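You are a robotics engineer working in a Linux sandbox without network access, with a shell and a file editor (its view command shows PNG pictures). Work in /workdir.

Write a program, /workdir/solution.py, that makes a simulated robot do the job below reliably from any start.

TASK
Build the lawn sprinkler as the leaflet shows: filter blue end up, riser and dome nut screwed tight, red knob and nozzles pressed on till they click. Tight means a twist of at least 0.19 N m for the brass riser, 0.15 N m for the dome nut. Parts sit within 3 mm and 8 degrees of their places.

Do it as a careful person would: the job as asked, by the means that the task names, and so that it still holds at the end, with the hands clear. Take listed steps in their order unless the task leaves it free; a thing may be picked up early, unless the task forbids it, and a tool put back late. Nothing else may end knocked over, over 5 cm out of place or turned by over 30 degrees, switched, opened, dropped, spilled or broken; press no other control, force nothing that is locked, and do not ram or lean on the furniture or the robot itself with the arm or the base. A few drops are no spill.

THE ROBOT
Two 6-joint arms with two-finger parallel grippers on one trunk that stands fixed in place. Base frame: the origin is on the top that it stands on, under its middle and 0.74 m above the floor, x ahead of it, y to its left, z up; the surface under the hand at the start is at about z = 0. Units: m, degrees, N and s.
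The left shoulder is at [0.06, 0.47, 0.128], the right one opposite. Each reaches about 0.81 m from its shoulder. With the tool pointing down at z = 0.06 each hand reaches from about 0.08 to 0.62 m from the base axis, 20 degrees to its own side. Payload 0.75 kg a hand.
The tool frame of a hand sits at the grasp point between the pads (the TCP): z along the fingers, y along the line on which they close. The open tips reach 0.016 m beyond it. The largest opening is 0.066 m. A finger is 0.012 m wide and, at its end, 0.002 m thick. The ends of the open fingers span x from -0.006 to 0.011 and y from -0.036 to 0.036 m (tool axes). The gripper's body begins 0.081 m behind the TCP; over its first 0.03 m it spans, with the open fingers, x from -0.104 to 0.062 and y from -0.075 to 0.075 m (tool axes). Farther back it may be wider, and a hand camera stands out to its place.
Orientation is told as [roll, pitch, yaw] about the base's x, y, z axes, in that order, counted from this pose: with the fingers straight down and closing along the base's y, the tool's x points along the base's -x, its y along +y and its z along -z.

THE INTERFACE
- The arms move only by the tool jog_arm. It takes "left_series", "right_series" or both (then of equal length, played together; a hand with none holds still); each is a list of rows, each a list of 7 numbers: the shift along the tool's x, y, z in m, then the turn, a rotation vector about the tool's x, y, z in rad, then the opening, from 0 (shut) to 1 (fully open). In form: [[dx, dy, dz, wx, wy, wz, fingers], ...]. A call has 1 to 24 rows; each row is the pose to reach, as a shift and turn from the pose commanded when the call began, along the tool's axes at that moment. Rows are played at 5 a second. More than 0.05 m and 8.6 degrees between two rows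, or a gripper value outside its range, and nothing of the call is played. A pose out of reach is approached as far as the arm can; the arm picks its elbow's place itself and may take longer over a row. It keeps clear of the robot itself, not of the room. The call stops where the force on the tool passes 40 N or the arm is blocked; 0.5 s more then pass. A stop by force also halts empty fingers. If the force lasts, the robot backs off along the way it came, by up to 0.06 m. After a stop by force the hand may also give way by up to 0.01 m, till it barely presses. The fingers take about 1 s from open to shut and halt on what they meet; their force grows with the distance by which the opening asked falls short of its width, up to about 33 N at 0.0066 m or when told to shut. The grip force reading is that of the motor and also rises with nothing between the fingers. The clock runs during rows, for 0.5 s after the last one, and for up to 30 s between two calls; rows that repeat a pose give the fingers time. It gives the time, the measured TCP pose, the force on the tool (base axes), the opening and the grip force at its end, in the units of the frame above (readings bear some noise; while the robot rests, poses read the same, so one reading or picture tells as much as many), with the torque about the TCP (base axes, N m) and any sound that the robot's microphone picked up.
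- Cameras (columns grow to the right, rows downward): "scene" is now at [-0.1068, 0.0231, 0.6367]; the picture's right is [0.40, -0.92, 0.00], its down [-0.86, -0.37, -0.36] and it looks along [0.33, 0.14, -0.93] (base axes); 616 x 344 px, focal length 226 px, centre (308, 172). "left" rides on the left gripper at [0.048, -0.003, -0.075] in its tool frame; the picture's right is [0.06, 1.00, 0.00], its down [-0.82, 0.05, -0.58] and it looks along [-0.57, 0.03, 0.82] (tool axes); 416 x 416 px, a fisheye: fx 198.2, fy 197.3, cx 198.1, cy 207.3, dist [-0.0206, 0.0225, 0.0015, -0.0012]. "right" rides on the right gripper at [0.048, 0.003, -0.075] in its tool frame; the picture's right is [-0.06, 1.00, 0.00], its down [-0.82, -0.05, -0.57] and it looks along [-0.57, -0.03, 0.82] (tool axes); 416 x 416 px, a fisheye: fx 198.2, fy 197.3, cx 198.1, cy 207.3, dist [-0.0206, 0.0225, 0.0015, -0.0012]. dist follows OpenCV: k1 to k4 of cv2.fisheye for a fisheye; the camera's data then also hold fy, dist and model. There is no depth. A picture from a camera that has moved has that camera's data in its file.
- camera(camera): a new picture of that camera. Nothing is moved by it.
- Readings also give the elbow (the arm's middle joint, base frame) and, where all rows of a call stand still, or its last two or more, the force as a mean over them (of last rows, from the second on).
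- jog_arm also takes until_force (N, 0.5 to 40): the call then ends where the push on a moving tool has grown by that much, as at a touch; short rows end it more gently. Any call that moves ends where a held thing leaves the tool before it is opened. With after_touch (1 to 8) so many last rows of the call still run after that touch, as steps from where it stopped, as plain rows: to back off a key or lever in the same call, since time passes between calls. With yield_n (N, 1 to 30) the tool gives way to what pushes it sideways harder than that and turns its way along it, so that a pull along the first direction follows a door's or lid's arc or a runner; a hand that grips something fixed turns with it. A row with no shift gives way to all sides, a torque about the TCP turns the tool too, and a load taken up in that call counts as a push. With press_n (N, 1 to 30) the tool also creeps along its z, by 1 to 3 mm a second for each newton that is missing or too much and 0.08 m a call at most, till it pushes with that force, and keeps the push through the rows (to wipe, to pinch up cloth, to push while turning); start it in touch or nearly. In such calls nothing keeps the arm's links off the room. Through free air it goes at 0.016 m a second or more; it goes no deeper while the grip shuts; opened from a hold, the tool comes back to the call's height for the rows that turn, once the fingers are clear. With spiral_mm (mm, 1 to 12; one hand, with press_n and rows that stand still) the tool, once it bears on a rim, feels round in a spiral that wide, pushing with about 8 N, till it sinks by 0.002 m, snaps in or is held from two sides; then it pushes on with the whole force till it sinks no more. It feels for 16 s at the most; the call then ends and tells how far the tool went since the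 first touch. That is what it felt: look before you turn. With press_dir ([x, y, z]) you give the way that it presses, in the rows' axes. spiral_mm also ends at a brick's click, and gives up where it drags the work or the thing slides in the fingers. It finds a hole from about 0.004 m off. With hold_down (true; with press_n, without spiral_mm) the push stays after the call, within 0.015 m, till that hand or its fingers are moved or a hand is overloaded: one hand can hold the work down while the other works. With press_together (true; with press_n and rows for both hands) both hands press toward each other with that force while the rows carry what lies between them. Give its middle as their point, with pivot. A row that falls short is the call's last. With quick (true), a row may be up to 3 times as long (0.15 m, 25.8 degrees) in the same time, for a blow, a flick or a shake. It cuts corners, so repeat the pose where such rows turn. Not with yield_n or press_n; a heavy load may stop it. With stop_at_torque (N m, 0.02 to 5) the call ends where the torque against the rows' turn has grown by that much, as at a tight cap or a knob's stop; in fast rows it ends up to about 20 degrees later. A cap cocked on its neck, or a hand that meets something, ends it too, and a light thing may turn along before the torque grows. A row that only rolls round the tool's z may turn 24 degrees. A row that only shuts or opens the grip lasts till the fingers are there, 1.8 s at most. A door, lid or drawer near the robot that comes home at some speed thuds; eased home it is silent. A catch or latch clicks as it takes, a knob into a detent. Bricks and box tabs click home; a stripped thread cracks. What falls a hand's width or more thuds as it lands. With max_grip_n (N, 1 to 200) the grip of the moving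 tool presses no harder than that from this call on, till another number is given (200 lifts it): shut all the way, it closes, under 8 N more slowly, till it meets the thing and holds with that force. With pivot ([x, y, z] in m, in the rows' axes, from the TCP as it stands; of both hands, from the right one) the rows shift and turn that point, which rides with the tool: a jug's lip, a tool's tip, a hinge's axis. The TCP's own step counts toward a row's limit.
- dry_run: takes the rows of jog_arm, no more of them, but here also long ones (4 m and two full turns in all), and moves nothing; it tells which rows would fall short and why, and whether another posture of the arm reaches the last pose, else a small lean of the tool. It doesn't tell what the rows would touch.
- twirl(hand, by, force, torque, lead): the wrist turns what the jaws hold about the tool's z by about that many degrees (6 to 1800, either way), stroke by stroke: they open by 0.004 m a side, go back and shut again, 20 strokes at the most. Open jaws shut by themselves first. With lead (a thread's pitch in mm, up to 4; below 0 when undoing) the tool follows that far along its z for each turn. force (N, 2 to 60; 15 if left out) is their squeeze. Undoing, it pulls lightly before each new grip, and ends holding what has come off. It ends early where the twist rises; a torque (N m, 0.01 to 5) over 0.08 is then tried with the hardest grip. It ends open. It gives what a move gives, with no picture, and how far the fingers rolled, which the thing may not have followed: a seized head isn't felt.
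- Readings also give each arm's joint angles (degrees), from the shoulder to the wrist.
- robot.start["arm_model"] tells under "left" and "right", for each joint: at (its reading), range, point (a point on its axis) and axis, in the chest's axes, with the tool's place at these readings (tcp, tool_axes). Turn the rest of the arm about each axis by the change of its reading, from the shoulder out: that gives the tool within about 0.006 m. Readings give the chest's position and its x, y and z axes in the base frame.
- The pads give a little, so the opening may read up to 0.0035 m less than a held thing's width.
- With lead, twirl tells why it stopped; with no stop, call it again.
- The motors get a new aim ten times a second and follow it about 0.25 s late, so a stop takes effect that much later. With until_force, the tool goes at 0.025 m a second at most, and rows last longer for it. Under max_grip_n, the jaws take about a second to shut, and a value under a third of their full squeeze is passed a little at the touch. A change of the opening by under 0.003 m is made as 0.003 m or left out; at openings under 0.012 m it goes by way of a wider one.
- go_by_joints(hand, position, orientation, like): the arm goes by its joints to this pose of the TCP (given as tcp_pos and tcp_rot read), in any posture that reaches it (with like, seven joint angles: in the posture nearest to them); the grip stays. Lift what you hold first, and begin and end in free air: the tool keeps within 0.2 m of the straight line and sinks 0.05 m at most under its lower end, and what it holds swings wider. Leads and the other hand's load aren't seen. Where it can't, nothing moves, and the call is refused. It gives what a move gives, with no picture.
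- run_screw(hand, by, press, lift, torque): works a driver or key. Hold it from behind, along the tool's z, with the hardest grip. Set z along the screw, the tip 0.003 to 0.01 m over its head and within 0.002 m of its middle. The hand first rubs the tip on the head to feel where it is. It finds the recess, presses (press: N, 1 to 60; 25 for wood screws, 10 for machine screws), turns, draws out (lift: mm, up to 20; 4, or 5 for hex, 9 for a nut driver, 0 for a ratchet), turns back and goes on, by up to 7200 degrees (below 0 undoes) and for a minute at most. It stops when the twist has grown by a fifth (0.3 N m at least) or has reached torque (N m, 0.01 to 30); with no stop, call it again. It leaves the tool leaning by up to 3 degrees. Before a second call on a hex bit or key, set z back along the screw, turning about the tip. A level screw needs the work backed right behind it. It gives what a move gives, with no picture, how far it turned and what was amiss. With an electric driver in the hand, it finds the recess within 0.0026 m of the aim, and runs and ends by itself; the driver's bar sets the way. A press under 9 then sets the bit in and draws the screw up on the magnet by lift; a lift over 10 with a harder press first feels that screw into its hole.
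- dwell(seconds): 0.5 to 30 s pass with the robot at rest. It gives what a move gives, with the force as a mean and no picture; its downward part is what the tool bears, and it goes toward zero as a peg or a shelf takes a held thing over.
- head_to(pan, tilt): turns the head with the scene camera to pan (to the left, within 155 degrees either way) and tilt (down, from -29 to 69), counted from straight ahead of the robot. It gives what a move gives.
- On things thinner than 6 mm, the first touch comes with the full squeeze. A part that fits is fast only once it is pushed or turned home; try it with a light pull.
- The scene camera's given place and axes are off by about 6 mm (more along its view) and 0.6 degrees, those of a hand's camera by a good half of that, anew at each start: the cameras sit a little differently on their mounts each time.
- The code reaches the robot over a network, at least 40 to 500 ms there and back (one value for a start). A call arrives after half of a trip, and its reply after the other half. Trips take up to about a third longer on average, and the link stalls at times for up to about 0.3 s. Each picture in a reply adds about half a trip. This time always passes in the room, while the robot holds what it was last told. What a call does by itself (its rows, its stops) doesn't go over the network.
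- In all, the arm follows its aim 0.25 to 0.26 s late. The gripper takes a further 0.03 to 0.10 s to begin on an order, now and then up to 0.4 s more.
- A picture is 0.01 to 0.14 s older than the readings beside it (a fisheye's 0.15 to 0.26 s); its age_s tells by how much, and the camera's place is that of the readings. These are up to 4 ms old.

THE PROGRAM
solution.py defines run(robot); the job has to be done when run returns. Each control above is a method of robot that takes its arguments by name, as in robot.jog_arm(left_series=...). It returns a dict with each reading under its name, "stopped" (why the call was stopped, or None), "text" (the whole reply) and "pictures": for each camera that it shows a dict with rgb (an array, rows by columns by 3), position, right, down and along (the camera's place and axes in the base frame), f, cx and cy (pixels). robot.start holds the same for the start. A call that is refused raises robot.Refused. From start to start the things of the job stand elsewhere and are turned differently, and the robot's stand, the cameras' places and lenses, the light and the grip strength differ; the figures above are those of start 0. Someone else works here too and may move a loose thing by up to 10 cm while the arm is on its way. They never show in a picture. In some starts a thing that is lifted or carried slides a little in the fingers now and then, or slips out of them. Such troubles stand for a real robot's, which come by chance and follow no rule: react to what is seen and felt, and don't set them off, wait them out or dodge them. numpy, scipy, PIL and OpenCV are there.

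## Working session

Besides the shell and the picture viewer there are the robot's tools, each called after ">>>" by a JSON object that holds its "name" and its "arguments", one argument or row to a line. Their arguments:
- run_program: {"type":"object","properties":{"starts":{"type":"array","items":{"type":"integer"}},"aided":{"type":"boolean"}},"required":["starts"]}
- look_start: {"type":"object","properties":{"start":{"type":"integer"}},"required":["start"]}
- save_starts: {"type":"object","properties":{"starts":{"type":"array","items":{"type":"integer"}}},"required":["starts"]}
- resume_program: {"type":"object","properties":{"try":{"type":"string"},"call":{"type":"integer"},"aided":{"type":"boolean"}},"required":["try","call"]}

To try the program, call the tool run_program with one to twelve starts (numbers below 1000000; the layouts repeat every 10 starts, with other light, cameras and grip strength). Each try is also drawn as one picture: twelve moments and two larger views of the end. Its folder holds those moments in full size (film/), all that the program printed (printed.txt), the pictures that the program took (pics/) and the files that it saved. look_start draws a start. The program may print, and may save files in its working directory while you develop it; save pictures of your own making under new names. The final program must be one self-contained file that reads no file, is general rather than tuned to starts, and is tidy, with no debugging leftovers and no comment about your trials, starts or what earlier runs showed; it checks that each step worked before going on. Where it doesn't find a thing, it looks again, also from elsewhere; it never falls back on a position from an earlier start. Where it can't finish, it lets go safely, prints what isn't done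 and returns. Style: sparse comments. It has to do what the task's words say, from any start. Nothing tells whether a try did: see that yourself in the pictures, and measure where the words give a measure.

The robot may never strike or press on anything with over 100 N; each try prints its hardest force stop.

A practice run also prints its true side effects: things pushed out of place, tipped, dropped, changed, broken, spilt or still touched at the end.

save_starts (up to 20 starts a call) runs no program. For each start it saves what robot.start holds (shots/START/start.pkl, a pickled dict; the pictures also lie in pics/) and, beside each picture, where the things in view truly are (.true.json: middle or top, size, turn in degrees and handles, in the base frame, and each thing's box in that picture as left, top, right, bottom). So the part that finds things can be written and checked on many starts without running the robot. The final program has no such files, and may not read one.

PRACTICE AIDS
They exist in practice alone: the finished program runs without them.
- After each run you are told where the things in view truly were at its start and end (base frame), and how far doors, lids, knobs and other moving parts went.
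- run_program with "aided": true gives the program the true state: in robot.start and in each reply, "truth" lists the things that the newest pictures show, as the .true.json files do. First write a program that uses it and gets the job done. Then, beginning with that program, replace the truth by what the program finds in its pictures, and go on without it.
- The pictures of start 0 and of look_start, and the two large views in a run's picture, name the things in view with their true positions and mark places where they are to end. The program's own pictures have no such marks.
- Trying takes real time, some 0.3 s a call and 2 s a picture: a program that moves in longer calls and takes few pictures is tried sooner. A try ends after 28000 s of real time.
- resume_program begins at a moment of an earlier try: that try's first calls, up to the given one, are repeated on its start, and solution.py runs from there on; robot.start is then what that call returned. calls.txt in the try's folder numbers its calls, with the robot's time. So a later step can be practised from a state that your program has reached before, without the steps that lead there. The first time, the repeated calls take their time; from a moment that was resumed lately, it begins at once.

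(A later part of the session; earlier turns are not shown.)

View /tmp/a.png

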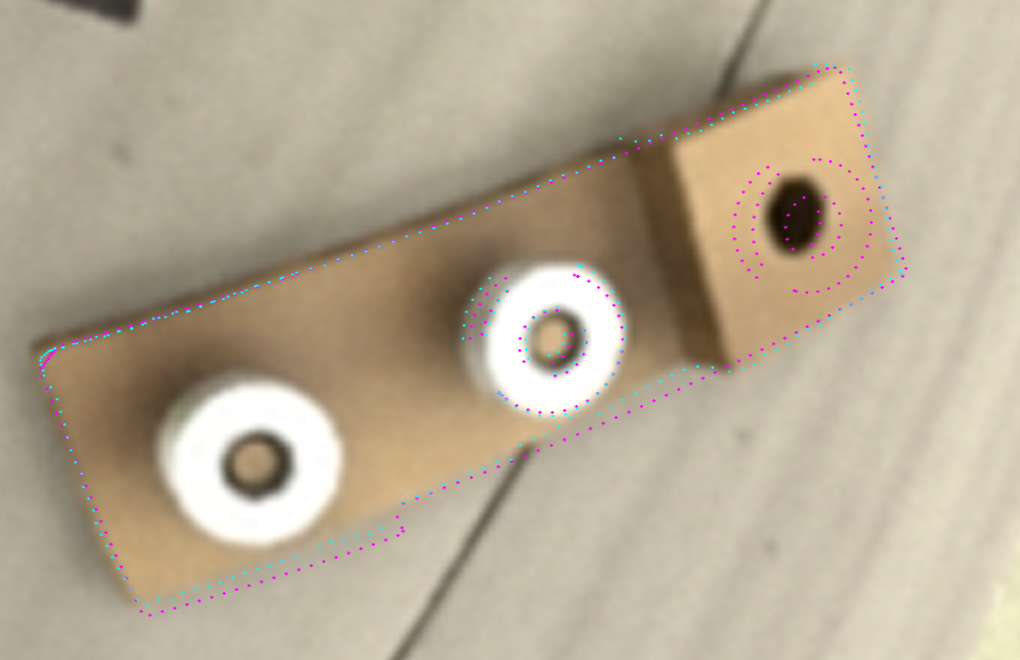

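```bash
cd /workdir/dev; wc -l core.py kin.py parts.py sight.py arm.py room.py gauge.py scout.py hands.py job.py main.py log0.py; cat mk.sh; cat main.py; cat log0.py; ls ../runs | tail -20
```

```text
   352 core.py
    81 kin.py
   185 parts.py
   156 sight.py
   221 arm.py
   194 room.py
   120 gauge.py
   188 scout.py
   275 hands.py
   383 job.py
    30 main.py
    55 log0.py
  2240 total
#!/bin/bash
cd /workdir/dev; cat core.py kin.py parts.py sight.py arm.py room.py gauge.py scout.py hands.py job.py "$@" log0.py > ../solution.py; cd ..; python3 -c "import solution"; date


def surveyed(scout):
    for _ in range(3):
        try:
            scout.survey()
            return True
        except (Trouble, Lost, ValueError) as trouble:
            print(trouble)
    return False


def main(robot):
    link = Link(robot)
    room = Room([Arm(link, hand) for hand in ('left', 'right')])
    scout, left = Scout(link, room), list(STEPS)
    if surveyed(scout):
        snapshot(robot, room, 'surveyed')
        job = Job(link, room, scout)
        try:
            job.prepare()
            while left:
                job.do(left[0])
                snapshot(robot, room, f'step{len(STEPS) - len(left)}')
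                left.pop(0)
        except Lost as failure:
            print(failure)
        finally:
            job.leave()
    print('not fitted: ' + ', '.join(step.kind.name for step in left) if left else 'the sprinkler is built')
import pickle, time
class Log:
    def __init__(s, robot):
        s._r = robot; s.start = robot.start; s.Refused = robot.Refused; s.log = [('start', {}, robot.start)]; s.calls = 0
    def __getattr__(s, n):
        f = getattr(s._r, n)
        def g(**kw):
            s.calls += 1
            r = f(**kw); s.log.append((n, kw, r)); return r
        return g
    def note(s, **kw): s.log.append(('note', kw, {}))
    def save(s): pickle.dump(s.log, open('log.pkl', 'wb'))
def snapshot(robot, room, name, **more):
    robot.note(tag='state', name=name, call=robot.calls, leaflet=room.leaflet, more=more,
               arms=[dict(shoulder=a.chain.shoulder, offset=a.offset, mount=a.mount, aim=a.aim, slack=a.slack, opening=a.opening) for a in room.arms],
               things=[dict(vars(t), kind=t.kind.name, base=None if t.base is None else room.things.index(t.base)) for t in room.things])
def run(robot):
    np.set_printoptions(precision=2, suppress=True, linewidth=180)
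    robot = Log(robot); LOG.append(robot)
    try: main(robot)
    finally: robot.save()
def unplain(v):
    if isinstance(v, tuple): return np.array(v[1])
    if isinstance(v, dict): return {k: unplain(x) for k, x in v.items()}
    if isinstance(v, list): return [unplain(x) for x in v]
    return v
def restore(robot):
    st = unplain(STATE); link = Link(robot); arms = []
    robot.calls = st['call']
    kinds = {k.name: k for k in (FOOT, KNOB, FILTER, RISER, BUSH, ROTOR, NUT, NOZZLE, BOARD)}
    for hand, d in zip(('left', 'right'), st['arms']):
        link.reading = dict(robot.start, pictures={hand: dict(rgb=np.full((8, 8, 3), 99), position=[0, 0, 0], right=X, down=Y, along=Z, f=1, cx=1, cy=1)})
        a = Arm(link, hand); a.chain = Chain(d['shoulder'], a.stated.sense)
        for k in ('offset', 'mount', 'aim', 'slack', 'opening'): setattr(a, k, d[k])
        arms.append(a)
    room = Room(arms); room.leaflet = st['leaflet']
    for d in st['things']:
        t = Thing(kinds[d['kind']], d['pose']); vars(t).update({k: v for k, v in d.items() if k != 'kind'}); room.things.append(t)
    for t in room.things: t.base = None if t.base is None else room.things[t.base]
    return link, room, Scout(link, room), st['more']
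def truth(robot, name):
    T = next(r['truth'] for n, kw, r in robot.log[::-1] if r.get('truth'))
    return [(t['centre'], t['yaw'], t['tilt']) for t in (T if isinstance(T, list) else T['things']) if name in t['name']]
def show(arm, *names):
    r = arm.link.reading
    if not r.get('truth'): return
    T = r['truth'] if isinstance(r['truth'], list) else r['truth']['things']
    debug(*[(*(np.array(t['centre']) * 1000).round().astype(int).tolist(), int(t['yaw']), t['tilt']) for n in names for t in T if n in t['name'] and (t['centre'][2] > 0.02)])
import builtins
OUT = open('debug.txt', 'w') if __name__ != 'solution' else None
LOG = []
def debug(*a): builtins.print(*a, end='; ', file=OUT, flush=True)
def print(*a, **k):
    builtins.print(*a, f'[{len(LOG[0].log)}]', file=OUT, flush=True)
    if 'not fitted' in str(a[0]): builtins.print(*a)
032_start18
033_start17
034_start17
035_start17
036_start17
037_start17
038_start12
038_start15
038_start20
038_start24
038_start26
038_start28
039_start12
040_start19
041_start22
041_start27
041_start29
041_start30
041_start36
041_start38
```

```bash
cd /workdir/dev; cat scout.py
```

```text
# ---------------------------------------------------------------- knowing where things are

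TABLE_MIDDLE = np.array([0.25, 0, 0])


class Lost(Exception):
    """A thing that the job needs is nowhere to be seen."""


class Scout:
    def __init__(self, link, room):
        self.link, self.room, self.leaflet_score = link, room, 0.25

    def panorama(self, pans=(80, -80, 0)):
        views = []
        for pan in pans:
            self.link.call('head_to', pan=pan, tilt=66)
            views.append(self.link.picture('scene'))
        return views

    def overview(self, arm):
        """Pictures of the table from high up."""
        views = []
        for waist, wrist, roll in ((-20, 95, 0), (25, 80, 0), (70, 80, 0), (70, 100, 100)):
            self.room.go(arm, np.array([waist, -5, 75, 0, wrist, roll], float))
            views.append(arm.look())
        return views

    def peer(self, point, before=None, steepness=0.85):
        """A close, slanting picture of a point, from another side than the picture `before`."""
        for lean, far in ((0.7, 0.21), (1.2, 0.33)):
            for arm in sorted(self.room.arms, key=lambda a: np.linalg.norm(a.chain.shoulder - point)):
                self.room.hand_over(arm)
                Q = self.room.viewpoints(arm, point, (0.17, far), lean, 0.07)
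                if len(Q):
                    eyes = (arm.chain.fk(Q) @ arm.mount)[:, :3, 3]
                    sight, slant = point + np.linspace(0.3, 1, 8)[:, None, None] * (eyes - point), unit(eyes - point)
                    merit = (20 * np.minimum(self.room.distance(sight).min(0), 0.02)
                             - 2 * np.abs(slant[:, 2] - steepness) - np.abs(Q - arm.q).max(1) / 600)
                    if before:
                        merit += np.minimum(np.linalg.norm(slant - unit(before.pose[:3, 3] - point), axis=1), 0.7)
                    arm.opening = 0.0 if arm.load else 1.0
                    self.room.go(arm, Q[merit.argmax()])
                    return arm.look()
        raise Trouble('no view of the place')

    def singling_out(self, things, view):
        """The picture with the other things marked: they may hide these or look like them."""
        view = copy(view)
        view.free, view.clutter = view.free.copy(), list(view.clutter)
        for other in self.room.things:
            if other not in things:
                view.clutter.append((other.kind.solids, inv(view.pose) @ other.pose))
                if other.kind is FOOT or other.kind.colours[0] == things[0].kind.colours[0]:
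                    view.hide(other.kind.solids, other.pose, GREEN if things[0].handled else None)
        return view

    def spot(self, thing, views, centre, radius):
        """The thing as close pictures show it near a point, or None."""
        views, best, chosen = [self.singling_out([thing], view) for view in views], 0, None
        ground = self.room.ground if thing.handled else None
        for kind in thing.kind.proper.guises if thing.handled else [thing.kind]:
            guesses = scan(views, kind, centre, radius, count=2, ground=ground)[:4]
            if kind is NOZZLE:
                guesses += [(score, pose @ frame(2 * kind.middle, turn(X, 180))) for score, pose in guesses]
            for score, pose in guesses:
                under, slope = apply(pose, kind.middle) * [1, 1, 0], self.room.slope(thing, pose)
                if ground:
                    pose = frame(under + ground(under) * Z, slope) @ shifted(pose, -under)
                found = fit(views, kind.solids, pose, (5, 5, 0.5, 0.01, 0.01, 15), slope, kind.middle)
                self.link.robot.note(tag='spot', kind=kind.name, score=score, quality=found.quality, count=found.count, pose=found.pose)
                if score > kind.faint and found.quality > 0.5 and found.count > 12 and score * found.quality ** 2 > best:
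                    best, chosen = score * found.quality ** 2, Thing(kind, found.pose)
        return chosen

    def refresh(self, thing, view):
        """Measures a thing that should be where it was. Tells whether it is."""
        kind, view = thing.kind, self.singling_out([thing], view)
        for reaches in ((4, 3, 2, 2), (12, 8, 5, 3, 2, 2)):
            found = fit([view], kind.solids, thing.pose, (6, 6, 0.5, 0.01, 0.01, 12), self.room.slope(thing, thing.pose),
                        kind.middle, reaches)
            shown = showing(view, kind.solids, found.pose, kind.colours[0])
            self.link.robot.note(tag='refresh', kind=kind.name, shown=shown, quality=found.quality, count=found.count, pose=found.pose, was=thing.pose)
            if found.quality > 0.7 - 0.025 * len(reaches) and shown > 0.5:
                self.room.move(thing, found.pose)
                return True
        return False

    def leads(self, thing, views):
        views = [self.singling_out([thing], view) for view in views]
        found = [f for view in views for f in scan([view], thing.kind, TABLE_MIDDLE, 0.68, self.reachable)]
        return [apply(pose, thing.kind.middle) for _, pose in sorted(found, key=lambda f: -f[0])]

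    def reachable(self, points):
        reach = np.min([np.linalg.norm((points - arm.chain.shoulder)[:, :2], axis=1) for arm in self.room.arms], 0)
        return (reach > 0.11) & (reach < 0.74) & (points[:, 0] > -0.2)

    def search(self, thing, leads, tries):
        """Looks closely at one lead after another."""
        seen = []
        for point in leads:
            if len(seen) < tries and all(np.linalg.norm(point - p) > 0.06 for p in seen):
                seen.append(point)
                with suppress(Trouble):
                    view = self.peer(point)
                    found = self.spot(thing, [view], point, 0.04) or self.spot(thing, [view], point, 0.14)
                    found = found and self.spot(thing, [view, self.peer(found.middle, view)], found.middle, 0.04)
                    if found:
                        thing.kind = found.kind
                        self.room.move(thing, found.pose)
                        return True
        return False

    def locate(self, thing):
        """Finds a thing: where it was last, then wherever wider pictures suggest, then all over the table."""
        if thing.base:
            self.search(thing.base, [thing.base.middle], 1)
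        near = None if thing.pose is None else thing.middle * [1, 1, 0] + 0.012 * Z
        if near is not None and self.search(thing, [near], 1):
            return
        for arm in self.room.arms:
            self.room.park(arm)
        views = self.panorama()
        if self.search(thing, self.leads(thing, views), 3):
            return
        for arm in self.room.arms:
            views = self.overview(arm)
            self.room.park(arm)
            if self.search(thing, self.leads(thing, views), 3):
                return
        grid = np.array([(x, y, 0.01) for x in np.arange(0, 0.7, 0.16) for y in np.arange(-0.48, 0.5, 0.16)])
        grid = grid[self.reachable(grid)]
        if not self.search(thing, sorted(grid, key=lambda p: np.linalg.norm(p - (TABLE_MIDDLE if near is None else near))), 30):
            raise Lost(f'the {thing.kind.name} was not found')

    def note_leaflet(self, views, foot):
        for view in views:
            view = copy(view)
            view.free = view.free.copy()
            view.hide(FOOT.solids, foot.pose)
            score, pose = find_leaflet(view)
            if score > self.leaflet_score:
                self.leaflet_score, self.room.leaflet = score, pose

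    def survey(self):
        """Finds the foot and the leaflet, calibrates both arms and finds all the parts."""
        room = self.room
        for arm in room.arms:
            arm.sync()
        views = [self.link.picture('scene')] + self.panorama((60, -60))
        foot = Thing(FOOT, self.rough_foot(views))
        room.things = [foot]
        self.note_leaflet(views, foot)
        for arm in room.arms:
            room.go(arm, np.array([arm.q[0], -10, 68, 0, 105, arm.q[5]]))
            room.park(arm)
        views = self.panorama()
        foot.pose = self.rough_foot(views)
        self.note_leaflet(views, foot)
        feet = []
        for arm in room.arms:
            self.note_leaflet(self.overview(arm), foot)
            room.park(arm)
        for arm in room.arms:
            gauge = Gauge(arm, foot)
            feet.append(gauge.run(room))
            debug(arm.hand, gauge.x[:6], round(gauge.misfit, 2), foot.pose[:2, 3] / MM, round(bearing(foot.pose[:3, 0]), 1))
            room.park(arm)
        foot.pose = reconcile(room.arms, feet)
        self.leaflet_score = min(self.leaflet_score, 0.3)
        for arm in room.arms:
            views += self.overview(arm)
            room.park(arm)
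        self.note_leaflet(views[-8:], foot)
        for kind in (ROTOR, RISER, KNOB, NUT, NOZZLE, NOZZLE, NOZZLE, FILTER, BOARD):
            thing = Thing(kind, None)
            if not self.search(thing, self.leads(thing, views), 4):
                self.locate(thing)
            room.things.append(thing)
        room.things += [Thing(BUSH, thing.pose @ frame(post * MM), thing) for post in POSTS]

    def rough_foot(self, views):
        found = [f for view in views for f in scan([view], FOOT, TABLE_MIDDLE, 0.5, count=2)]
        if not found:
            raise Trouble('the foot was not found')
        return max(found, key=lambda f: f[0])[1]
```

```bash
cd /workdir/dev; cat job.py
```

```text
# ---------------------------------------------------------------- the job

# Heights are in mm in the frame of a part's base: of its `seat`, of the `mouth` that it has to find and of where it has
# surely `entered`. What lies within `span` of the mouth shows where that is.
# A screwed part draws itself down by `travel`, and is turned till the twist reads `torque`.
Step = namedtuple('Step', 'kind base seat mouth entered span finish travel torque', defaults=(0, 0))
STEPS = [Step(KNOB, FOOT, STEM + 36 * Z, 44, 40, 12, 'press'),
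         Step(FILTER, FOOT, 22 * Z, 45.5, 38, 14, 'lay'),
         Step(RISER, FOOT, 34 * Z, 45.5, 42.5, 18, 'screw', 5.3, 0.36),
         Step(BUSH, RISER, 60 * Z, 113, 98, 25, 'lay'),
         Step(ROTOR, RISER, 68 * Z, 113, 98, 25, 'lay'),
         Step(BUSH, ROTOR, 28 * Z, 45, 35, 30, 'lay'),
         Step(NUT, RISER, 105.5 * Z, 113, 117, 12, 'screw', 7, 0.29)] + [
    Step(NOZZLE, ROTOR, barb + 23.8 * Z, 31.6, None, 16, 'slip_on') for barb in BARBS]
FOOT_RIM = np.array([85 * heading(a) for a in range(0, 360, 15)] + [(x, y, 0) for x in (100, 127) for y in (-12, 12)]) * MM
LEAD = 1.35 * MM
TRIALS = np.array([(0, 0, 0), (0, 0, 0), (0, 1, 0), (0, -1, 0), (1.2, 0, 0), (-1.2, 0, 0)]) * MM


class Job:
    def __init__(self, link, room, scout):
        self.link, self.room, self.scout = link, room, scout
        self.hands, self.foot = Handler(link, room, scout), room.things[0]
        self.dragged = np.zeros(3)

    def base(self, step):
        return next(t for t in self.room.things if t.kind is step.base)

    def built(self):
        return [t for t in self.room.things if t is self.foot or t.fitted]

    def seat(self, step):
        return frame(apply(self.base(step).pose, step.seat * MM))

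    def approach(self, step, T):
        """Tool poses: at the seat, over it, and a little aside, where the camera sees past the held part."""
        over = shifted(T, (step.mouth - step.seat[2] + (20 if step.kind is RISER else 10)) * MM * Z)
        return T, over, shifted(over, 0.002 * Z - unit(T[..., :3, 0] * [1, 1, 0]) * (step.kind.final.width / 2 + 0.011))

    def better_place(self):
        """A place near its first one where the foot should stand for the screwed parts to be within reach."""
        home = self.foot.pose[:3, 3] - self.dragged
        places = np.array([home + self.dragged] + [home + r * heading(a) for r in (0.015, 0.03, 0.04) for a in range(0, 360, 20)])
        rim = places[:, None] + apply(frame(R=self.foot.pose[:3, :3]), FOOT_RIM)
        cost = 10 * np.linalg.norm(places - home, axis=1)
        cost[1:] += np.where(self.room.distance(rim[1:], self.built()).min(1) > 0.008, 0.4, np.inf)
        near = places[:, None, None] + 0.005 * heading(np.arange(0, 360, 90)).T[:, None]
        for step, height in ((STEPS[2], 34), (STEPS[6], 138)):
            hold = step.kind.final
            poses = self.approach(step, frame(near + height * MM * Z) @ hold.tool(0.0, HEADINGS))
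            prices = np.min([self.hands.price(arm, self.foot, hold, poses).min(2) for arm in self.room.arms], 0)
            cost += np.minimum(prices, 6).mean(1)
        return places[cost.argmin()] if cost.argmin() else None

    def assembly(self, view):
        """The picture, and the solids of the foot and of what it carries, in the foot's frame."""
        things, solids = self.built(), []
        for thing in things:
            for solid in map(copy, thing.kind.solids):
                solid.T = inv(self.foot.pose) @ thing.pose @ solid.T
                solids.append(solid)
        return self.scout.singling_out(things, view), solids

    def sight_rotor(self, view):
        """Notes how far the rotor has spun."""
        rotor = self.base(STEPS[-1])
        things = [rotor] + [t for t in self.room.things if t.base is rotor and t.kind is NOZZLE and t.fitted]
        view = self.scout.singling_out(things, view)

        def merit(T):
            return sum(showing(view, t.kind.solids[t is rotor:], T @ t.pose, t.kind.colours[0]) for t in things)

        spins = [rotor.pose @ frame(R=turn(Z, a)) @ inv(rotor.pose) for a in sorted(range(-180, 180, 4), key=abs)]
        merits = np.array([merit(T) for T in spins])
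        pose = spins[np.argmax(merits > merits.max() - 0.1)] @ rotor.pose
        found = fit([view], ROTOR.solids, pose, (1, 1, 0.7, 0.3, 0.3, 5))
        self.link.robot.note(tag='foot', kind='rotor', quality=found.quality, count=found.count, pose=found.pose, was=rotor.pose)
        self.room.move(rotor, frame(rotor.pose[:3, 3], turn(Z, bearing(found.pose[:3, 0]))))

    def sight_seat(self, step, view):
        """Brings the sprinkler's pose up to date, and returns that of a seat as a close picture shows it."""
        found = fit([self.scout.singling_out([self.foot], view)], FOOT.solids, self.foot.pose, (6, 6, 0.7, 0.3, 0.3, 10), reaches=(12, 8, 5, 3, 2))
        self.link.robot.note(tag='foot', quality=found.quality, count=found.count, pose=found.pose, was=self.foot.pose)
        if found.quality < 0.5:
            raise Trouble('the foot is not where it was')
        self.room.move(self.foot, place_of([*found.pose[:2, 3], bearing(found.pose[:3, 0])]))
        if self.base(STEPS[-1]).fitted:
            self.sight_rotor(view)
        view, solids = self.assembly(view)
        mouth = apply(inv(self.foot.pose) @ self.base(step).pose, np.r_[step.seat[:2], step.mouth] * MM)
        pose = fit([view], solids, self.foot.pose, (2, 2, 0.7, 0.5, 0.5, 2), reaches=(3, 2, 2)).pose
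        found = fit([view], solids, pose, (1.5, 1.5, 0.5, 0.1, 0.1, 0.1), pivot=mouth, reaches=(4, 3, 2, 2), span=step.span * MM)
        self.link.robot.note(tag='mark', quality=found.quality, count=found.count, pose=found.pose @ frame(mouth), was=self.foot.pose @ frame(mouth), kind=step.kind.name, whole=pose @ frame(mouth))
        pose = found.pose if found.quality > 0.5 and found.count > 12 else pose
        return frame(apply(pose, mouth) - (step.mouth - step.seat[2]) * MM * Z)

    def fittings(self, step, thing):
        return self.hands.grips(thing, self.seat(step), step.kind.final, partial(self.approach, step), 4)

    def present(self, step, thing):
        """Holds a part beside its seat. Returns the arm and the tool's axes for fitting it."""
        fittings = self.fittings(step, thing)
        if not fittings:
            raise Trouble(f'no hand can fit the {step.kind.name}')
        grip = self.hands.fetch(thing, fittings)
        arm, axes = grip.arm, grip_axes(grip.azimuth, grip.pitch)
        self.room.go(arm, arm.chain.ik(self.approach(step, carrying(arm, self.seat(step), axes))[2]), 0.015)
        return arm, axes

    def lower(self, step, arm, axes, trial):
        """Sights the seat and brings the part down on it, off by `trial` outward and sideways. Returns the seat's place."""
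        view = arm.look()
        self.hands.measure_load(arm, view)
        if angle(axes @ arm.grasp[:3, 2], Z) > ASKEW:
            raise Trouble(f'the {step.kind.name} sits askew in the fingers')
        seat, tip = self.sight_seat(step, view), arm.grasp[:3, 3]
        outward = self.base(step).pose[:3, :3] @ turn(Z, bearing(step.seat))
        seat = shifted(seat, outward @ (trial - 2.6 * MM * X * (step.kind is NOZZLE)))
        T = frame(seat[:3, 3] - axes @ tip, axes) if step.finish == 'screw' else carrying(arm, seat, axes)
        gate = shifted(self.approach(step, T)[1], -0.007 * Z)
        for _ in range(3):
            arm.glide(shifted(gate, 0.013 * Z), 0.008)
            arm.close_in(gate, tip, patience=0.008)
            if np.linalg.norm((arm.end - seat[:3, 3])[:2]) < 0.7 * MM:
                break
        debug('gate', ((arm.end - seat[:3, 3]) / MM).round(1)[:2])
        self.hands.check_grip(arm)
        left = arm.close_in(T, tip)
        debug('left', ((arm.end - seat[:3, 3]) / MM).round(1))
        if step.finish == 'screw' and left < 1.5 * MM:
            raise Trouble(f'the {step.kind.name} met no thread')
        return seat[:3, 3]

    def lay(self, step, arm, seat):
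        """Feels for the hole if the part is caught on the rim. Like each step's `finish`, tells whether it went on."""
        def height():
            return (arm.end - seat)[2] / MM + step.seat[2]

        if height() > min(step.entered, step.mouth - 3):
            arm.feel(8)
            debug('felt', ((arm.end - seat) / MM).round(1))
        arm.push(0)
        self.hands.check_grip(arm)
        return height() < step.entered

    def drive_home(self, arm, going):
        """Pushes harder and harder till the part clicks, as long as `going` holds for the force."""
        for force in (9, 13, 17, 21, 25, 30):
            if not self.link.clicks:
                arm.push(force)
                debug(force, round(arm.end[2] / MM, 1), self.link.clicks)
                if not going(force):
                    break
        arm.push(0)
        return self.link.clicks > 0

    def press(self, step, arm, seat):
        return self.lay(step, arm, seat) and self.drive_home(arm, lambda force: True)

    def slip_on(self, step, arm, seat):
        """Slides a nozzle outward over its barb till it catches, and presses it on.

        The rotor rocks and spins freely, so a barb that is met squarely is knocked aside."""
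        def outward():
            return (arm.end - self.foot.pose[:3, 3]) * [1, 1, 0]

        def gone():
            return np.array([np.linalg.norm(outward()), -arm.end[2]]) / MM - start

        def going(force):
            out, down = gone()
            return abs(out - trail[-1]) < 2.5 and (force - 7) / 5 < down < 12

        start = 0
        arm.push(5)
        start, trail = gone(), [0, 0]
        for _ in range(22):
            arm.nudge((unit(outward()) - np.clip(-0.6 * gone()[1], 0.1, 0.6) * Z) * MM)
            trail.append(gone()[0])
            debug(f'{gone()[0]:.1f},{gone()[1]:.1f}')
            if trail[-1] > 7.5:
                break
            if trail[-1] > 1.8 and trail[-1] - trail[-3] < 0.35:
                if self.drive_home(arm, going) or gone()[1] > 3:
                    break
                arm.push(5)
                trail += [0, 0]
        return self.link.clicks > 0

    def sweep(self, arm):
        """How far the hand is free to roll back and on."""
        rolls = np.arange(-330, 331, 5.0)
        Q = arm.q + rolls[:, None] * arm.chain.sense * np.eye(6)[5]
        barred = rolls[(np.abs(Q[:, 5]) > 158) | (self.room.clearance(arm, Q, arm.gap + SPARE, arm.load) < 0.002)]
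        return min(0, barred[barred < 0].max(initial=-330) + 5), max(0, barred[barred > 0].min(initial=330) - 5)

    def screw(self, step, arm, seat):
        if not self.lay(step, arm, seat):
            return False
        hold, arm.load.base = step.kind.final, self.base(step)
        end = np.r_[arm.end[:2], seat[2] + step.travel * MM]
        for stroke in range(24):
            force, start = 4 if stroke % 8 > 1 else 8, arm.read[5]
            arm.push(force)
            try:
                arm.roll(self.sweep(arm)[1], 8, stop_at_torque=0.12)
            except Halt:
                if self.tighten(step, arm):
                    return True
            self.hands.check_grip(arm)
            end[2] = max(seat[2], end[2] - LEAD * abs(arm.read[5] - start) / 360)
            debug('r', int(abs(arm.read[5] - start)), round((arm.end - seat)[2] / MM, 1))
            arm.push(0)
            arm.grip(hold.width + SPARE)
            arm.roll(-60 * (-self.sweep(arm)[0] // 60), 16, 2)
            arm.centre(end + hold.height * Z, hold.pinch, (1, 1, 1))
            arm.grip(0)
            arm.grasp = inv(hold.tool(0.0, hold.azimuths[0]))
            self.hands.check_grip(arm)
        raise Trouble(f'the {step.kind.name} does not get tight')

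    def tighten(self, step, arm):
        """Turns on by a few degrees at a time, holding the foot down. Tells whether the part is tight.

        It is also once the fingers keep slipping at a twist well over the one asked for."""
        arm.push(15)
        twists = [0.0] * 8
        while len(twists) < 33 and self.sweep(arm)[1] >= 5:
            arm.roll(np.clip(12 * (step.torque - arm.torque), 1, 4), 4, 3)
            debug(f'{arm.read[5]:.0f}:{arm.torque:.2f}')
            twists.append(arm.torque)
            if arm.torque > step.torque or min(twists[-8:]) > 0.75 * step.torque:
                arm.push(0)
                return True
        return False

    def inspect(self, step, thing):
        """Looks from the side how far over its seat a part sits; infinite if it is not there."""
        view = self.scout.peer(apply(self.seat(step), step.kind.middle), steepness=0.6)
        seat = frame(self.sight_seat(step, view)[:3, 3], turn(Z, bearing(thing.pose[:3, 0])))
        view, best, rise = self.scout.singling_out([thing], view), 0.25, np.inf
        for height in np.arange(0, step.mouth - step.seat[2] + 4, 4) * MM:
            found = fit([view], step.kind.solids, shifted(seat, height * Z), (0.7, 0.7, 3, 1, 1, 10), reaches=(4, 3, 2, 2))
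            merit = found.quality * showing(view, step.kind.solids, found.pose, step.kind.colours[0])
            self.link.robot.note(tag='mark', quality=found.quality, count=found.count, pose=found.pose, was=seat, kind='confirm ' + step.kind.name, shown=merit)
            if merit > best:
                best, rise = merit + 0.1, (found.pose - seat)[2, 3]
                thing.pose = frame(self.seat(step)[:3, 3] + rise * Z, turn(Z, bearing(found.pose[:3, 0])))
        thing.base = self.base(step) if rise < np.inf else None
        debug('rise', round(rise / MM, 1), round(best - 0.1, 2))
        return rise

    def put_on(self, step, thing):
        """Works a part home, and returns the arm that still holds it."""
        finish = getattr(self, step.finish)
        if thing.part_of(self.foot):
            grip = self.hands.easiest(thing, step.kind.final)
            self.hands.take(thing, grip)
            self.link.clicks = 0
            if finish(step, grip.arm, np.r_[thing.pose[:2, 3], self.seat(step)[2, 3]]):
                return grip.arm
            thing.base = None
        else:
            arm, axes = self.present(step, thing)
            for trial in TRIALS:
                self.link.clicks = 0
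                if finish(step, arm, self.lower(step, arm, axes, trial)):
                    thing.base = self.base(step)
                    return arm
                for T in self.approach(step, carrying(arm, self.seat(step), axes))[1:]:
                    arm.glide(T, 0.008)
        raise Trouble(f'the {step.kind.name} does not go on')

    def fit_part(self, step, thing):
        if step.kind is NOZZLE and not thing.base:
            self.spin_rotor(step, thing)
        arm = self.put_on(step, thing)
        thing.pose = arm.pose @ arm.grasp
        self.hands.withdraw(arm)
        show(arm, step.kind.name.split()[-1], 'foot')
        if step.finish in ('lay', 'screw') and self.inspect(step, thing) > 3.5 * MM:
            raise Trouble(f'the {step.kind.name} is not home')
        thing.pose, thing.fitted = frame(self.seat(step)[:3, 3], turn(Z, bearing(thing.pose[:3, 0]))), True

    def recover(self, thing, step):
        """Frees the hands and finds out afresh where the sprinkler and a part are."""
        for arm in self.room.arms:
            self.hands.withdraw(arm)
        self.scout.locate(self.foot)
        for arm in self.room.arms:
            if arm.load:
                self.hands.put_away(arm)
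        near = step and np.linalg.norm(thing.middle[:2] - self.seat(step)[:2, 3]) < 0.025
        if thing is not self.foot and not (near and self.inspect(step, thing) < np.inf):
            self.scout.locate(thing)

    def persist(self, action, thing, step=None, attempts=4):
        """Tries an action till it works, and tells whether it did."""
        for attempt in range(attempts):
            self.hands.doubt = 0.4 * max(0, attempt - 1)
            try:
                if attempt:
                    self.recover(thing, step)
                action()
                return True
            except (Trouble, ValueError) as trouble:
                print(trouble)
        return False

    def place_foot(self):
        for _ in range(3):
            place = self.better_place()
            if place is None:
                return
            debug('drag', (place - self.foot.pose[:3, 3])[:2] / MM, self.dragged[:2] / MM)
            grip = self.hands.easiest(self.foot, FOOT.final)
            self.hands.take(self.foot, grip)
            way = place - self.foot.pose[:3, 3]
            self.dragged = self.dragged + way
            grip.arm.glide(shifted(grip.arm.pose, way), 0.005)
            grip.arm.centre(place, grip.arm.grasp[:3, 3])
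            grip.arm.push(0)
            self.hands.withdraw(grip.arm)
            self.scout.locate(self.foot)

    def bring_out(self, thing):
        """Moves a part that would be hemmed in or out of reach by the time that its turn comes."""
        self.hands.draw_near(thing)
        with self.room.as_if_built():
            hemmed = self.hands.effort(thing)
        if hemmed < self.hands.effort(thing) + 1.5:
            return
        grip = self.hands.easiest(thing)
        self.hands.pick(thing, grip)
        with self.room.as_if_built():
            self.hands.put_away(grip.arm)

    def spin_rotor(self, step, nozzle):
        """Turns the rotor by its hub as long as a barb is hard to get at."""
        rotor, spins = self.base(step), np.arange(-180, 180, 30)
        for _ in range(4):
            pose, costs = rotor.pose, 4.0 * (spins != 0) + np.abs(spins) / 90
            for k, spin in enumerate(spins):
                self.room.move(rotor, pose @ frame(R=turn(Z, -spin)))
                costs[k] += min([grip.cost for grip in self.fittings(step, nozzle).values()] + [99])
            self.room.move(rotor, pose)
            debug('spin', np.round(costs).astype(int))
            if not spins[costs.argmin()]:
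                return
            grip = self.hands.easiest(rotor, HUB)
            self.hands.take(rotor, grip)
            spin = np.clip(spins[costs.argmin()], *self.sweep(grip.arm))
            grip.arm.roll(spin, 5, 3)
            self.room.move(rotor, rotor.pose @ frame(R=turn(Z, -spin)))
            self.hands.withdraw(grip.arm)
            self.sight_seat(step, grip.arm.look())

    def prepare(self):
        self.persist(self.place_foot, self.foot)
        for thing in self.room.things:
            if thing.kind in (NUT, NOZZLE):
                self.persist(partial(self.bring_out, thing), thing)

    def do(self, step):
        if step.base is FOOT:
            self.persist(self.place_foot, self.foot)
        loose = [t for t in self.room.things if t.kind.proper is step.kind and not t.fitted]
        thing = min(loose, key=self.hands.effort)
        if not self.persist(partial(self.fit_part, step, thing), thing, step, 8):
            raise Lost(f'the {step.kind.name} could not be fitted')
        print(f'the {step.kind.name} is in place')

    def leave(self):
        """Sets down what is still held and takes the hands away."""
        for arm in self.room.arms:
            with suppress(Trouble):
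                self.hands.withdraw(arm)
                if arm.load:
                    self.hands.put_away(arm)
            with suppress(Trouble):
                self.room.park(arm)
```

```bash
cd /workdir/dev; cat hands.py
```

```text
# ---------------------------------------------------------------- picking up and setting down

BACK, LIFT, SPARE = frame(-0.045 * Z), 0.035 * Z, 0.015
HEADINGS = np.arange(0, 360, 30.0)
ASKEW = 14  # degrees that the hand can make up for
STOPOVER = 2.5  # what setting a thing down on the way costs, in the units of `strain`
Grip = namedtuple('Grip', 'cost arm hold pitch azimuth')


def strain(arm, *poses):
    """How awkward it is for an arm to go through tool poses; infinite where it can't."""
    Q = arm.chain.ik(np.stack(poses))
    free, lean = leeway(Q).min(0), np.degrees(np.arccos(np.clip(-poses[0][..., 2, 2], -1, 1)))
    cost = 5 / (np.maximum(free, 0) + 2) + (lean / 45) ** 2 + (Q[0, ..., 3] / 100) ** 2
    return np.where((free > 2.5) & (lean < 68) & (np.abs(Q - Q[0]).max((0, -1)) < 35), cost, np.inf)


def visit(T):
    return T, T @ BACK, shifted(T, LIFT)


def carrying(arm, pose, axes):
    """The tool pose, turned nearly like `axes`, that puts the held thing's axis where `pose` has it."""
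    axis, point = axes @ arm.grasp[:3, 2], arm.held.hold.height * Z
    R = turn(np.cross(axis, pose[:3, 2]), min(angle(axis, pose[:3, 2]), ASKEW)) @ axes
    return frame(apply(pose, point) - R @ apply(arm.grasp, point), R)


class Handler:
    def __init__(self, link, room, scout):
        self.link, self.room, self.scout, self.doubt = link, room, scout, 0.0
        known = [t.middle[:2] for t in room.things] + [arm.chain.shoulder[:2] for arm in room.arms]
        self.table = ConvexHull(known).equations

    def price(self, arm, thing, hold, poses):
        """Strain and crowding for each of many ways, given as the tool poses that they go through."""
        cost = strain(arm, *poses)
        ok = np.isfinite(cost)
        if ok.any():
            room = np.min([self.room.clearance(arm, arm.chain.ik(T[ok]), hold.width + SPARE, thing)
                           for T in poses[:2]], 0)
            cost[ok] += np.where(room > -0.003, 0.004 / np.clip(room, 0.003, 0.015) + np.maximum(3 - room / MM, 0), np.inf)
        return cost + hold.risk + self.doubt * self.room.random.uniform(size=cost.shape)

    def grips(self, thing, pose, hold, route=visit, weight=1):
        """The best grip on a thing at `pose` for each arm and pitch."""
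        pitch, azimuth = np.meshgrid(hold.pitches, hold.azimuths, indexing='ij')
        found = {}
        for arm in self.room.arms:
            costs = self.price(arm, thing, hold, route(pose @ hold.tool(pitch, azimuth)))
            for p, row in zip(hold.pitches, costs):
                if np.isfinite(row.min()):
                    found[arm, p] = Grip(weight * row.min(), arm, hold, p, hold.azimuths[row.argmin()])
        return found

    def all_grips(self, thing, holds=None, shift=np.zeros(3)):
        return [grip for hold in holds or thing.kind.holds
                for grip in self.grips(thing, shifted(thing.pose, shift), hold).values()]

    def effort(self, thing, shift=np.zeros(3)):
        return min([grip.cost for grip in self.all_grips(thing, shift=shift)] + [np.inf])

    def easiest(self, thing, *holds):
        grips = self.all_grips(thing, holds)
        if not grips:
            raise Trouble(f'no grip on the {thing.kind.name} was found')
        return min(grips, key=lambda grip: grip.cost)

    def free_spots(self, thing):
        line = np.arange(-0.6, 0.7, 0.035)
        spots = np.stack(np.meshgrid(line, line, [0.0]), -1).reshape(-1, 3)
        spots = spots[(spots[:, :2] @ self.table[:, :2].T + self.table[:, 2]).max(1) < -0.02]
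        return spots[self.room.distance(spots, [thing]) > 0.025]

    def crowding(self, thing, poses, *ignored):
        """What it costs to leave a thing in each of many poses."""
        bulk = thing.kind.bulk
        P = (poses[..., None, :3, :3] @ bulk[:, :3, None])[..., 0] + poses[..., None, :3, 3]
        room = (self.room.distance(P * [1, 1, 0], [thing, *ignored]) - bulk[:, 3]).min(-1)
        return np.where(room > 0.012, 0.02 / np.clip(room, 0.012, 0.04) - 0.5, np.inf)

    def stopovers(self, thing, fittings):
        """Poses on the table; for each arm and pitch, the whole cost of getting the thing fitted by way of each."""
        kind = thing.kind
        places = frame(self.free_spots(thing)[:, None], about('z', HEADINGS))
        poses = np.stack([places @ rest for rest in kind.stops[:1 if thing.upright else None]])
        stop = self.crowding(thing, poses) + STOPOVER

        def taking(costs):
            return np.concatenate([np.repeat(costs[:1].min(-1, keepdims=True), len(HEADINGS), -1), costs[1:]])

        onward = np.full(poses.shape[:3], np.inf)
        for grip in sorted(fittings.values(), key=lambda grip: grip.cost)[:5]:
            T = places @ kind.final.tool(grip.pitch, kind.final.azimuths[0])
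            onward[:1] = np.minimum(onward[:1], taking(self.price(grip.arm, thing, kind.final, visit(T[None]))) + grip.cost)
        costs = {(hold, arm, pitch): self.price(arm, thing, hold, visit(poses @ hold.level(pitch)))
                 for hold in kind.holds for arm in self.room.arms for pitch in hold.pitches}
        for _ in range(2):
            for cost in costs.values():
                onward = np.minimum(onward, taking(cost) + (cost + stop + onward).min(initial=np.inf))
        return poses.reshape(-1, 4, 4), {key: (cost + stop + onward).ravel() for key, cost in costs.items()}

    def choose(self, thing, fittings):
        """The next grip on a thing; with a pose and tool axes if it is to be set down first."""
        picks = self.grips(thing, thing.pose, thing.kind.final) if thing.upright else {}
        ways = [(picks[k].cost + fittings[k].cost, picks[k], None, None) for k in picks.keys() & fittings.keys()]
        if min([way[0] for way in ways] + [np.inf]) > min(grip.cost for grip in fittings.values()) + STOPOVER + 1.5:
            poses, costs = self.stopovers(thing, fittings)
            for grip in self.all_grips(thing):
                cost = grip.cost + costs[grip.hold, grip.arm, grip.pitch] + np.linalg.norm(poses[:, :3, 3] - thing.middle, axis=1)
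                if np.isfinite(cost).any():
                    pose = poses[cost.argmin()]
                    ways.append((cost.min(), grip, pose, (pose @ grip.hold.level(grip.pitch))[:3, :3]))
        if not ways:
            raise Trouble(f'no grip on the {thing.kind.name} was found')
        return min(ways, key=lambda way: way[0])[1:]

    def fetch(self, thing, fittings):
        """Gets a thing into a hand in one of the grips in which it can be fitted, and returns that grip."""
        for _ in range(5):
            self.draw_near(thing)
            grip, pose, axes = self.choose(thing, fittings)
            self.pick(thing, grip)
            if pose is None:
                return fittings[grip.arm, grip.pitch]
            self.set_down(grip.arm, pose, axes)
        raise Trouble(f'the {thing.kind.name} was not brought within reach')

    def rakings(self, thing, rotor):
        """Ways to sweep a thing into reach with a spoke of the rotor: the grip, and the tool's first and last pose."""
        hold, posts = ROTOR.holds[0], thing.posts()
        pitch, azimuth = np.meshgrid(hold.pitches, hold.azimuths, indexing='ij')
        tools = hold.tool(pitch, azimuth)
        picks = {arm: self.price(arm, rotor, hold, visit(rotor.pose @ tools)) for arm in self.room.arms}
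        for way, length in product(range(0, 360, 15), (0.05, 0.07, 0.09)):
            stroke = length * heading(way)
            after = self.effort(thing, stroke) + self.crowding(thing, shifted(thing.pose, stroke)[None])[0] + 10 * length
            behind = (((thing.middle - posts[:, :3]) @ heading(way)) + posts[:, 2]).max() + 0.0035
            if after == np.inf:
                continue
            for side, spoke, reach in product((80, -80), (0, 120, 240), (0.05, 0.061)):
                hub = thing.middle * [1, 1, 0] - reach * heading(way + side) - behind * heading(way) + 0.002 * Z
                ends = frame([hub - 0.008 * heading(way), hub + stroke], turn(Z, way + side + spoke))
                first, last = ends[:, None, None] @ tools
                for arm, pick in picks.items():
                    cost = (pick + self.price(arm, rotor, hold, (first, last, shifted(first, LIFT), shifted(last, LIFT)))
                            + after + 100 * reach + self.crowding(rotor, ends, thing).sum())
                    k = np.unravel_index(cost.argmin(), cost.shape)
                    if cost[k] < np.inf:
                        yield Grip(cost[k], arm, hold, pitch[k], azimuth[k]), first[k], last[k]

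    def draw_near(self, thing):
        """Rakes in a thing that no hand can get at, as long as the rotor is still loose."""
        rotor = next(t for t in self.room.things if t.kind is ROTOR)
        if thing is rotor or thing.base or rotor.base or self.effort(thing) < np.inf:
            return
        for grip, first, last in sorted(self.rakings(thing, rotor), key=lambda way: way[0].cost)[:1]:
            debug('rake', (last - first)[:2, 3] / MM)
            arm, thing.handled = grip.arm, True
            self.pick(rotor, grip)
            self.room.go(arm, arm.chain.ik(shifted(first, LIFT)))
            arm.glide(shifted(first, 0.009 * Z), 0.008)
            arm.close_in(first, grip.hold.pinch)
            arm.glide(last, 0.003)
            thing.pose = shifted(thing.pose, (last - first)[:3, 3])
            arm.glide(shifted(last, LIFT), 0.008)
            self.put_away(arm)
            self.scout.locate(thing)

    def take(self, thing, grip):
        """Shuts a hand on a thing."""
        arm, hold, tool = grip.arm, grip.hold, grip.hold.tool(grip.pitch, grip.azimuth)
        debug('take', thing.kind.name, arm.hand[0], int(grip.pitch), round(grip.cost, 1))
        self.room.hand_over(arm)
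        arm.opening = (hold.width + SPARE) / JAW
        self.room.go(arm, arm.chain.ik(thing.pose @ tool @ BACK))
        planned = thing.pose @ tool
        if not self.scout.refresh(thing, arm.look()):
            raise Trouble(f'the {thing.kind.name} is not where it was')
        T = thing.pose @ tool
        if np.linalg.norm(difference(T, planned) / np.repeat([0.006, 0.15], 3)) > 1:
            if self.price(arm, thing, hold, visit(T[None]))[0] == np.inf:
                raise Trouble(f'the {thing.kind.name} has moved')
            arm.glide(T @ BACK)
        arm.glide(T @ frame(-0.018 * Z))
        self.link.robot.note(tag='pregrasp', kind=thing.kind.name, pose=thing.pose)
        if not self.scout.refresh(thing, arm.look()):
            arm.glide(T @ BACK)
            raise Trouble(f'the {thing.kind.name} is not where it was')
        T = thing.pose @ tool
        arm.glide(T @ frame(-0.005 * Z))
        if arm.close_in(T, hold.pinch, T[:3, 2]) > 2.5 * MM:
            arm.glide(T @ BACK)
            raise Trouble(f'the fingers met something beside the {thing.kind.name}')
        arm.grasp = shifted(inv(tool), (apply(inv(arm.pose) @ T, hold.pinch) - hold.pinch) * [1, 0, 1])
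        arm.grip(0, max_grip_n=thing.kind.squeeze)
        arm.load, arm.held = thing, grip
        self.check_grip(arm)

    def check_grip(self, arm):
        if not -7 * MM < arm.gap - arm.held.hold.width < 3 * MM:
            raise Trouble(f'the {arm.load.kind.name} is not in the fingers')

    def pick(self, thing, grip):
        self.take(thing, grip)
        thing.base, thing.handled = None, True
        grip.arm.glide(shifted(grip.arm.pose, LIFT), 0.008)
        self.check_grip(grip.arm)

    def measure_load(self, arm, view):
        """Finds how the held thing sits in the fingers."""
        self.check_grip(arm)
        thing, tool = arm.load, arm.pose
        view, pivot = self.scout.singling_out([thing], view), arm.held.hold.height * Z
        across, along, tilt = thing.kind.slip
        found = fit([view], thing.kind.solids, tool @ arm.grasp, (across, 0.4, along, 0.7, tilt, 3), tool[:3, :3], pivot, (9, 6, 3, 2, 2))
        near = fit([view], thing.kind.solids, tool @ arm.grasp, (1, 0.4, 0.8, 0.7, 1.5, 3), tool[:3, :3], pivot, (4, 3, 2, 2))
        self.link.robot.note(tag='inhand', kind=thing.kind.name, was=arm.grasp, wide=inv(tool) @ found.pose, near=inv(tool) @ near.pose, quality=(found.quality, near.quality), count=found.count, tool=tool)
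        slip = difference(found.pose @ frame(pivot), near.pose @ frame(pivot)) / np.repeat([0.002, 0.08], 3)
        if np.linalg.norm(slip) < 1 or near.quality > found.quality:
            found = near
        if found.quality < 0.3:
            raise Trouble(f'the {thing.kind.name} is not seen in the fingers')
        arm.grasp = inv(tool) @ found.pose

    def let_go(self, arm):
        thing, arm.load = arm.load, None
        if not thing.base:
            self.room.move(thing, arm.pose @ arm.grasp)
        arm.grip(max(arm.gap, arm.held.hold.width) + SPARE - 0.003)

    def withdraw(self, arm):
        """Gets a hand out of close quarters, letting go of what it should not carry off."""
        if arm.load and (arm.load.base or arm.load.kind is FOOT or arm.empty):
            self.let_go(arm)
        if arm.pose[2, 3] < 0.21:
            with suppress(Trouble):
                arm.glide(shifted(arm.pose, LIFT) if arm.load else arm.pose @ BACK, 0.008)

    def put_away(self, arm):
        """Sets down what a hand holds, somewhere near."""
        thing, grip = arm.load, arm.held
        thing.pose = arm.pose @ arm.grasp
        places = frame(self.free_spots(thing)[:, None], about('z', HEADINGS)).reshape(-1, 4, 4)
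        poses = np.vstack([places @ rest for rest in thing.kind.stops])
        tools = poses @ grip.hold.level(grip.pitch)
        cost = (self.price(arm, thing, grip.hold, visit(tools)) + self.crowding(thing, poses)
                + 3 * np.linalg.norm(poses[:, :3, 3] - thing.middle, axis=1) - poses[:, 2, 2])
        if cost.min() == np.inf:
            raise Trouble(f'there is no place for the {thing.kind.name}')
        self.set_down(arm, poses[cost.argmin()], tools[cost.argmin(), :3, :3])

    def set_down(self, arm, pose, axes):
        thing = arm.load
        debug('set', (pose[:2, 3] * 100).round(), 'up' * bool(pose[2, 2] > 0.9))
        self.room.go(arm, arm.chain.ik(shifted(carrying(arm, pose, axes), LIFT)))
        with suppress(Trouble):
            self.measure_load(arm, arm.look())
        if arm.empty:
            raise Trouble(f'the {thing.kind.name} has slipped out')
        T = carrying(arm, pose, axes)
        balls, radii = body(arm, arm.chain.ik(T), arm.gap, False)
        T = shifted(T, max(0, (radii - balls[0, :, 2]).max()) * Z)
        with suppress(Halt):
            arm.glide(shifted(T, 0.009 * Z))
        with suppress(Halt):
            arm.close_in(shifted(T, -2 * MM * Z), arm.held.hold.pinch, patience=3.5 * MM)
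        self.let_go(arm)
        thing.pose = frame(pose[:3, 3] + (thing.pose[:3, 3] - pose[:3, 3]) * [1, 1, 0],
                           align(thing.pose[:3, 2], pose[:3, 2]) @ thing.pose[:3, :3] if thing.upright else pose[:3, :3])
        if thing.upright:
            thing.kind = thing.kind.proper
        arm.glide(arm.pose @ BACK, 0.008)
```

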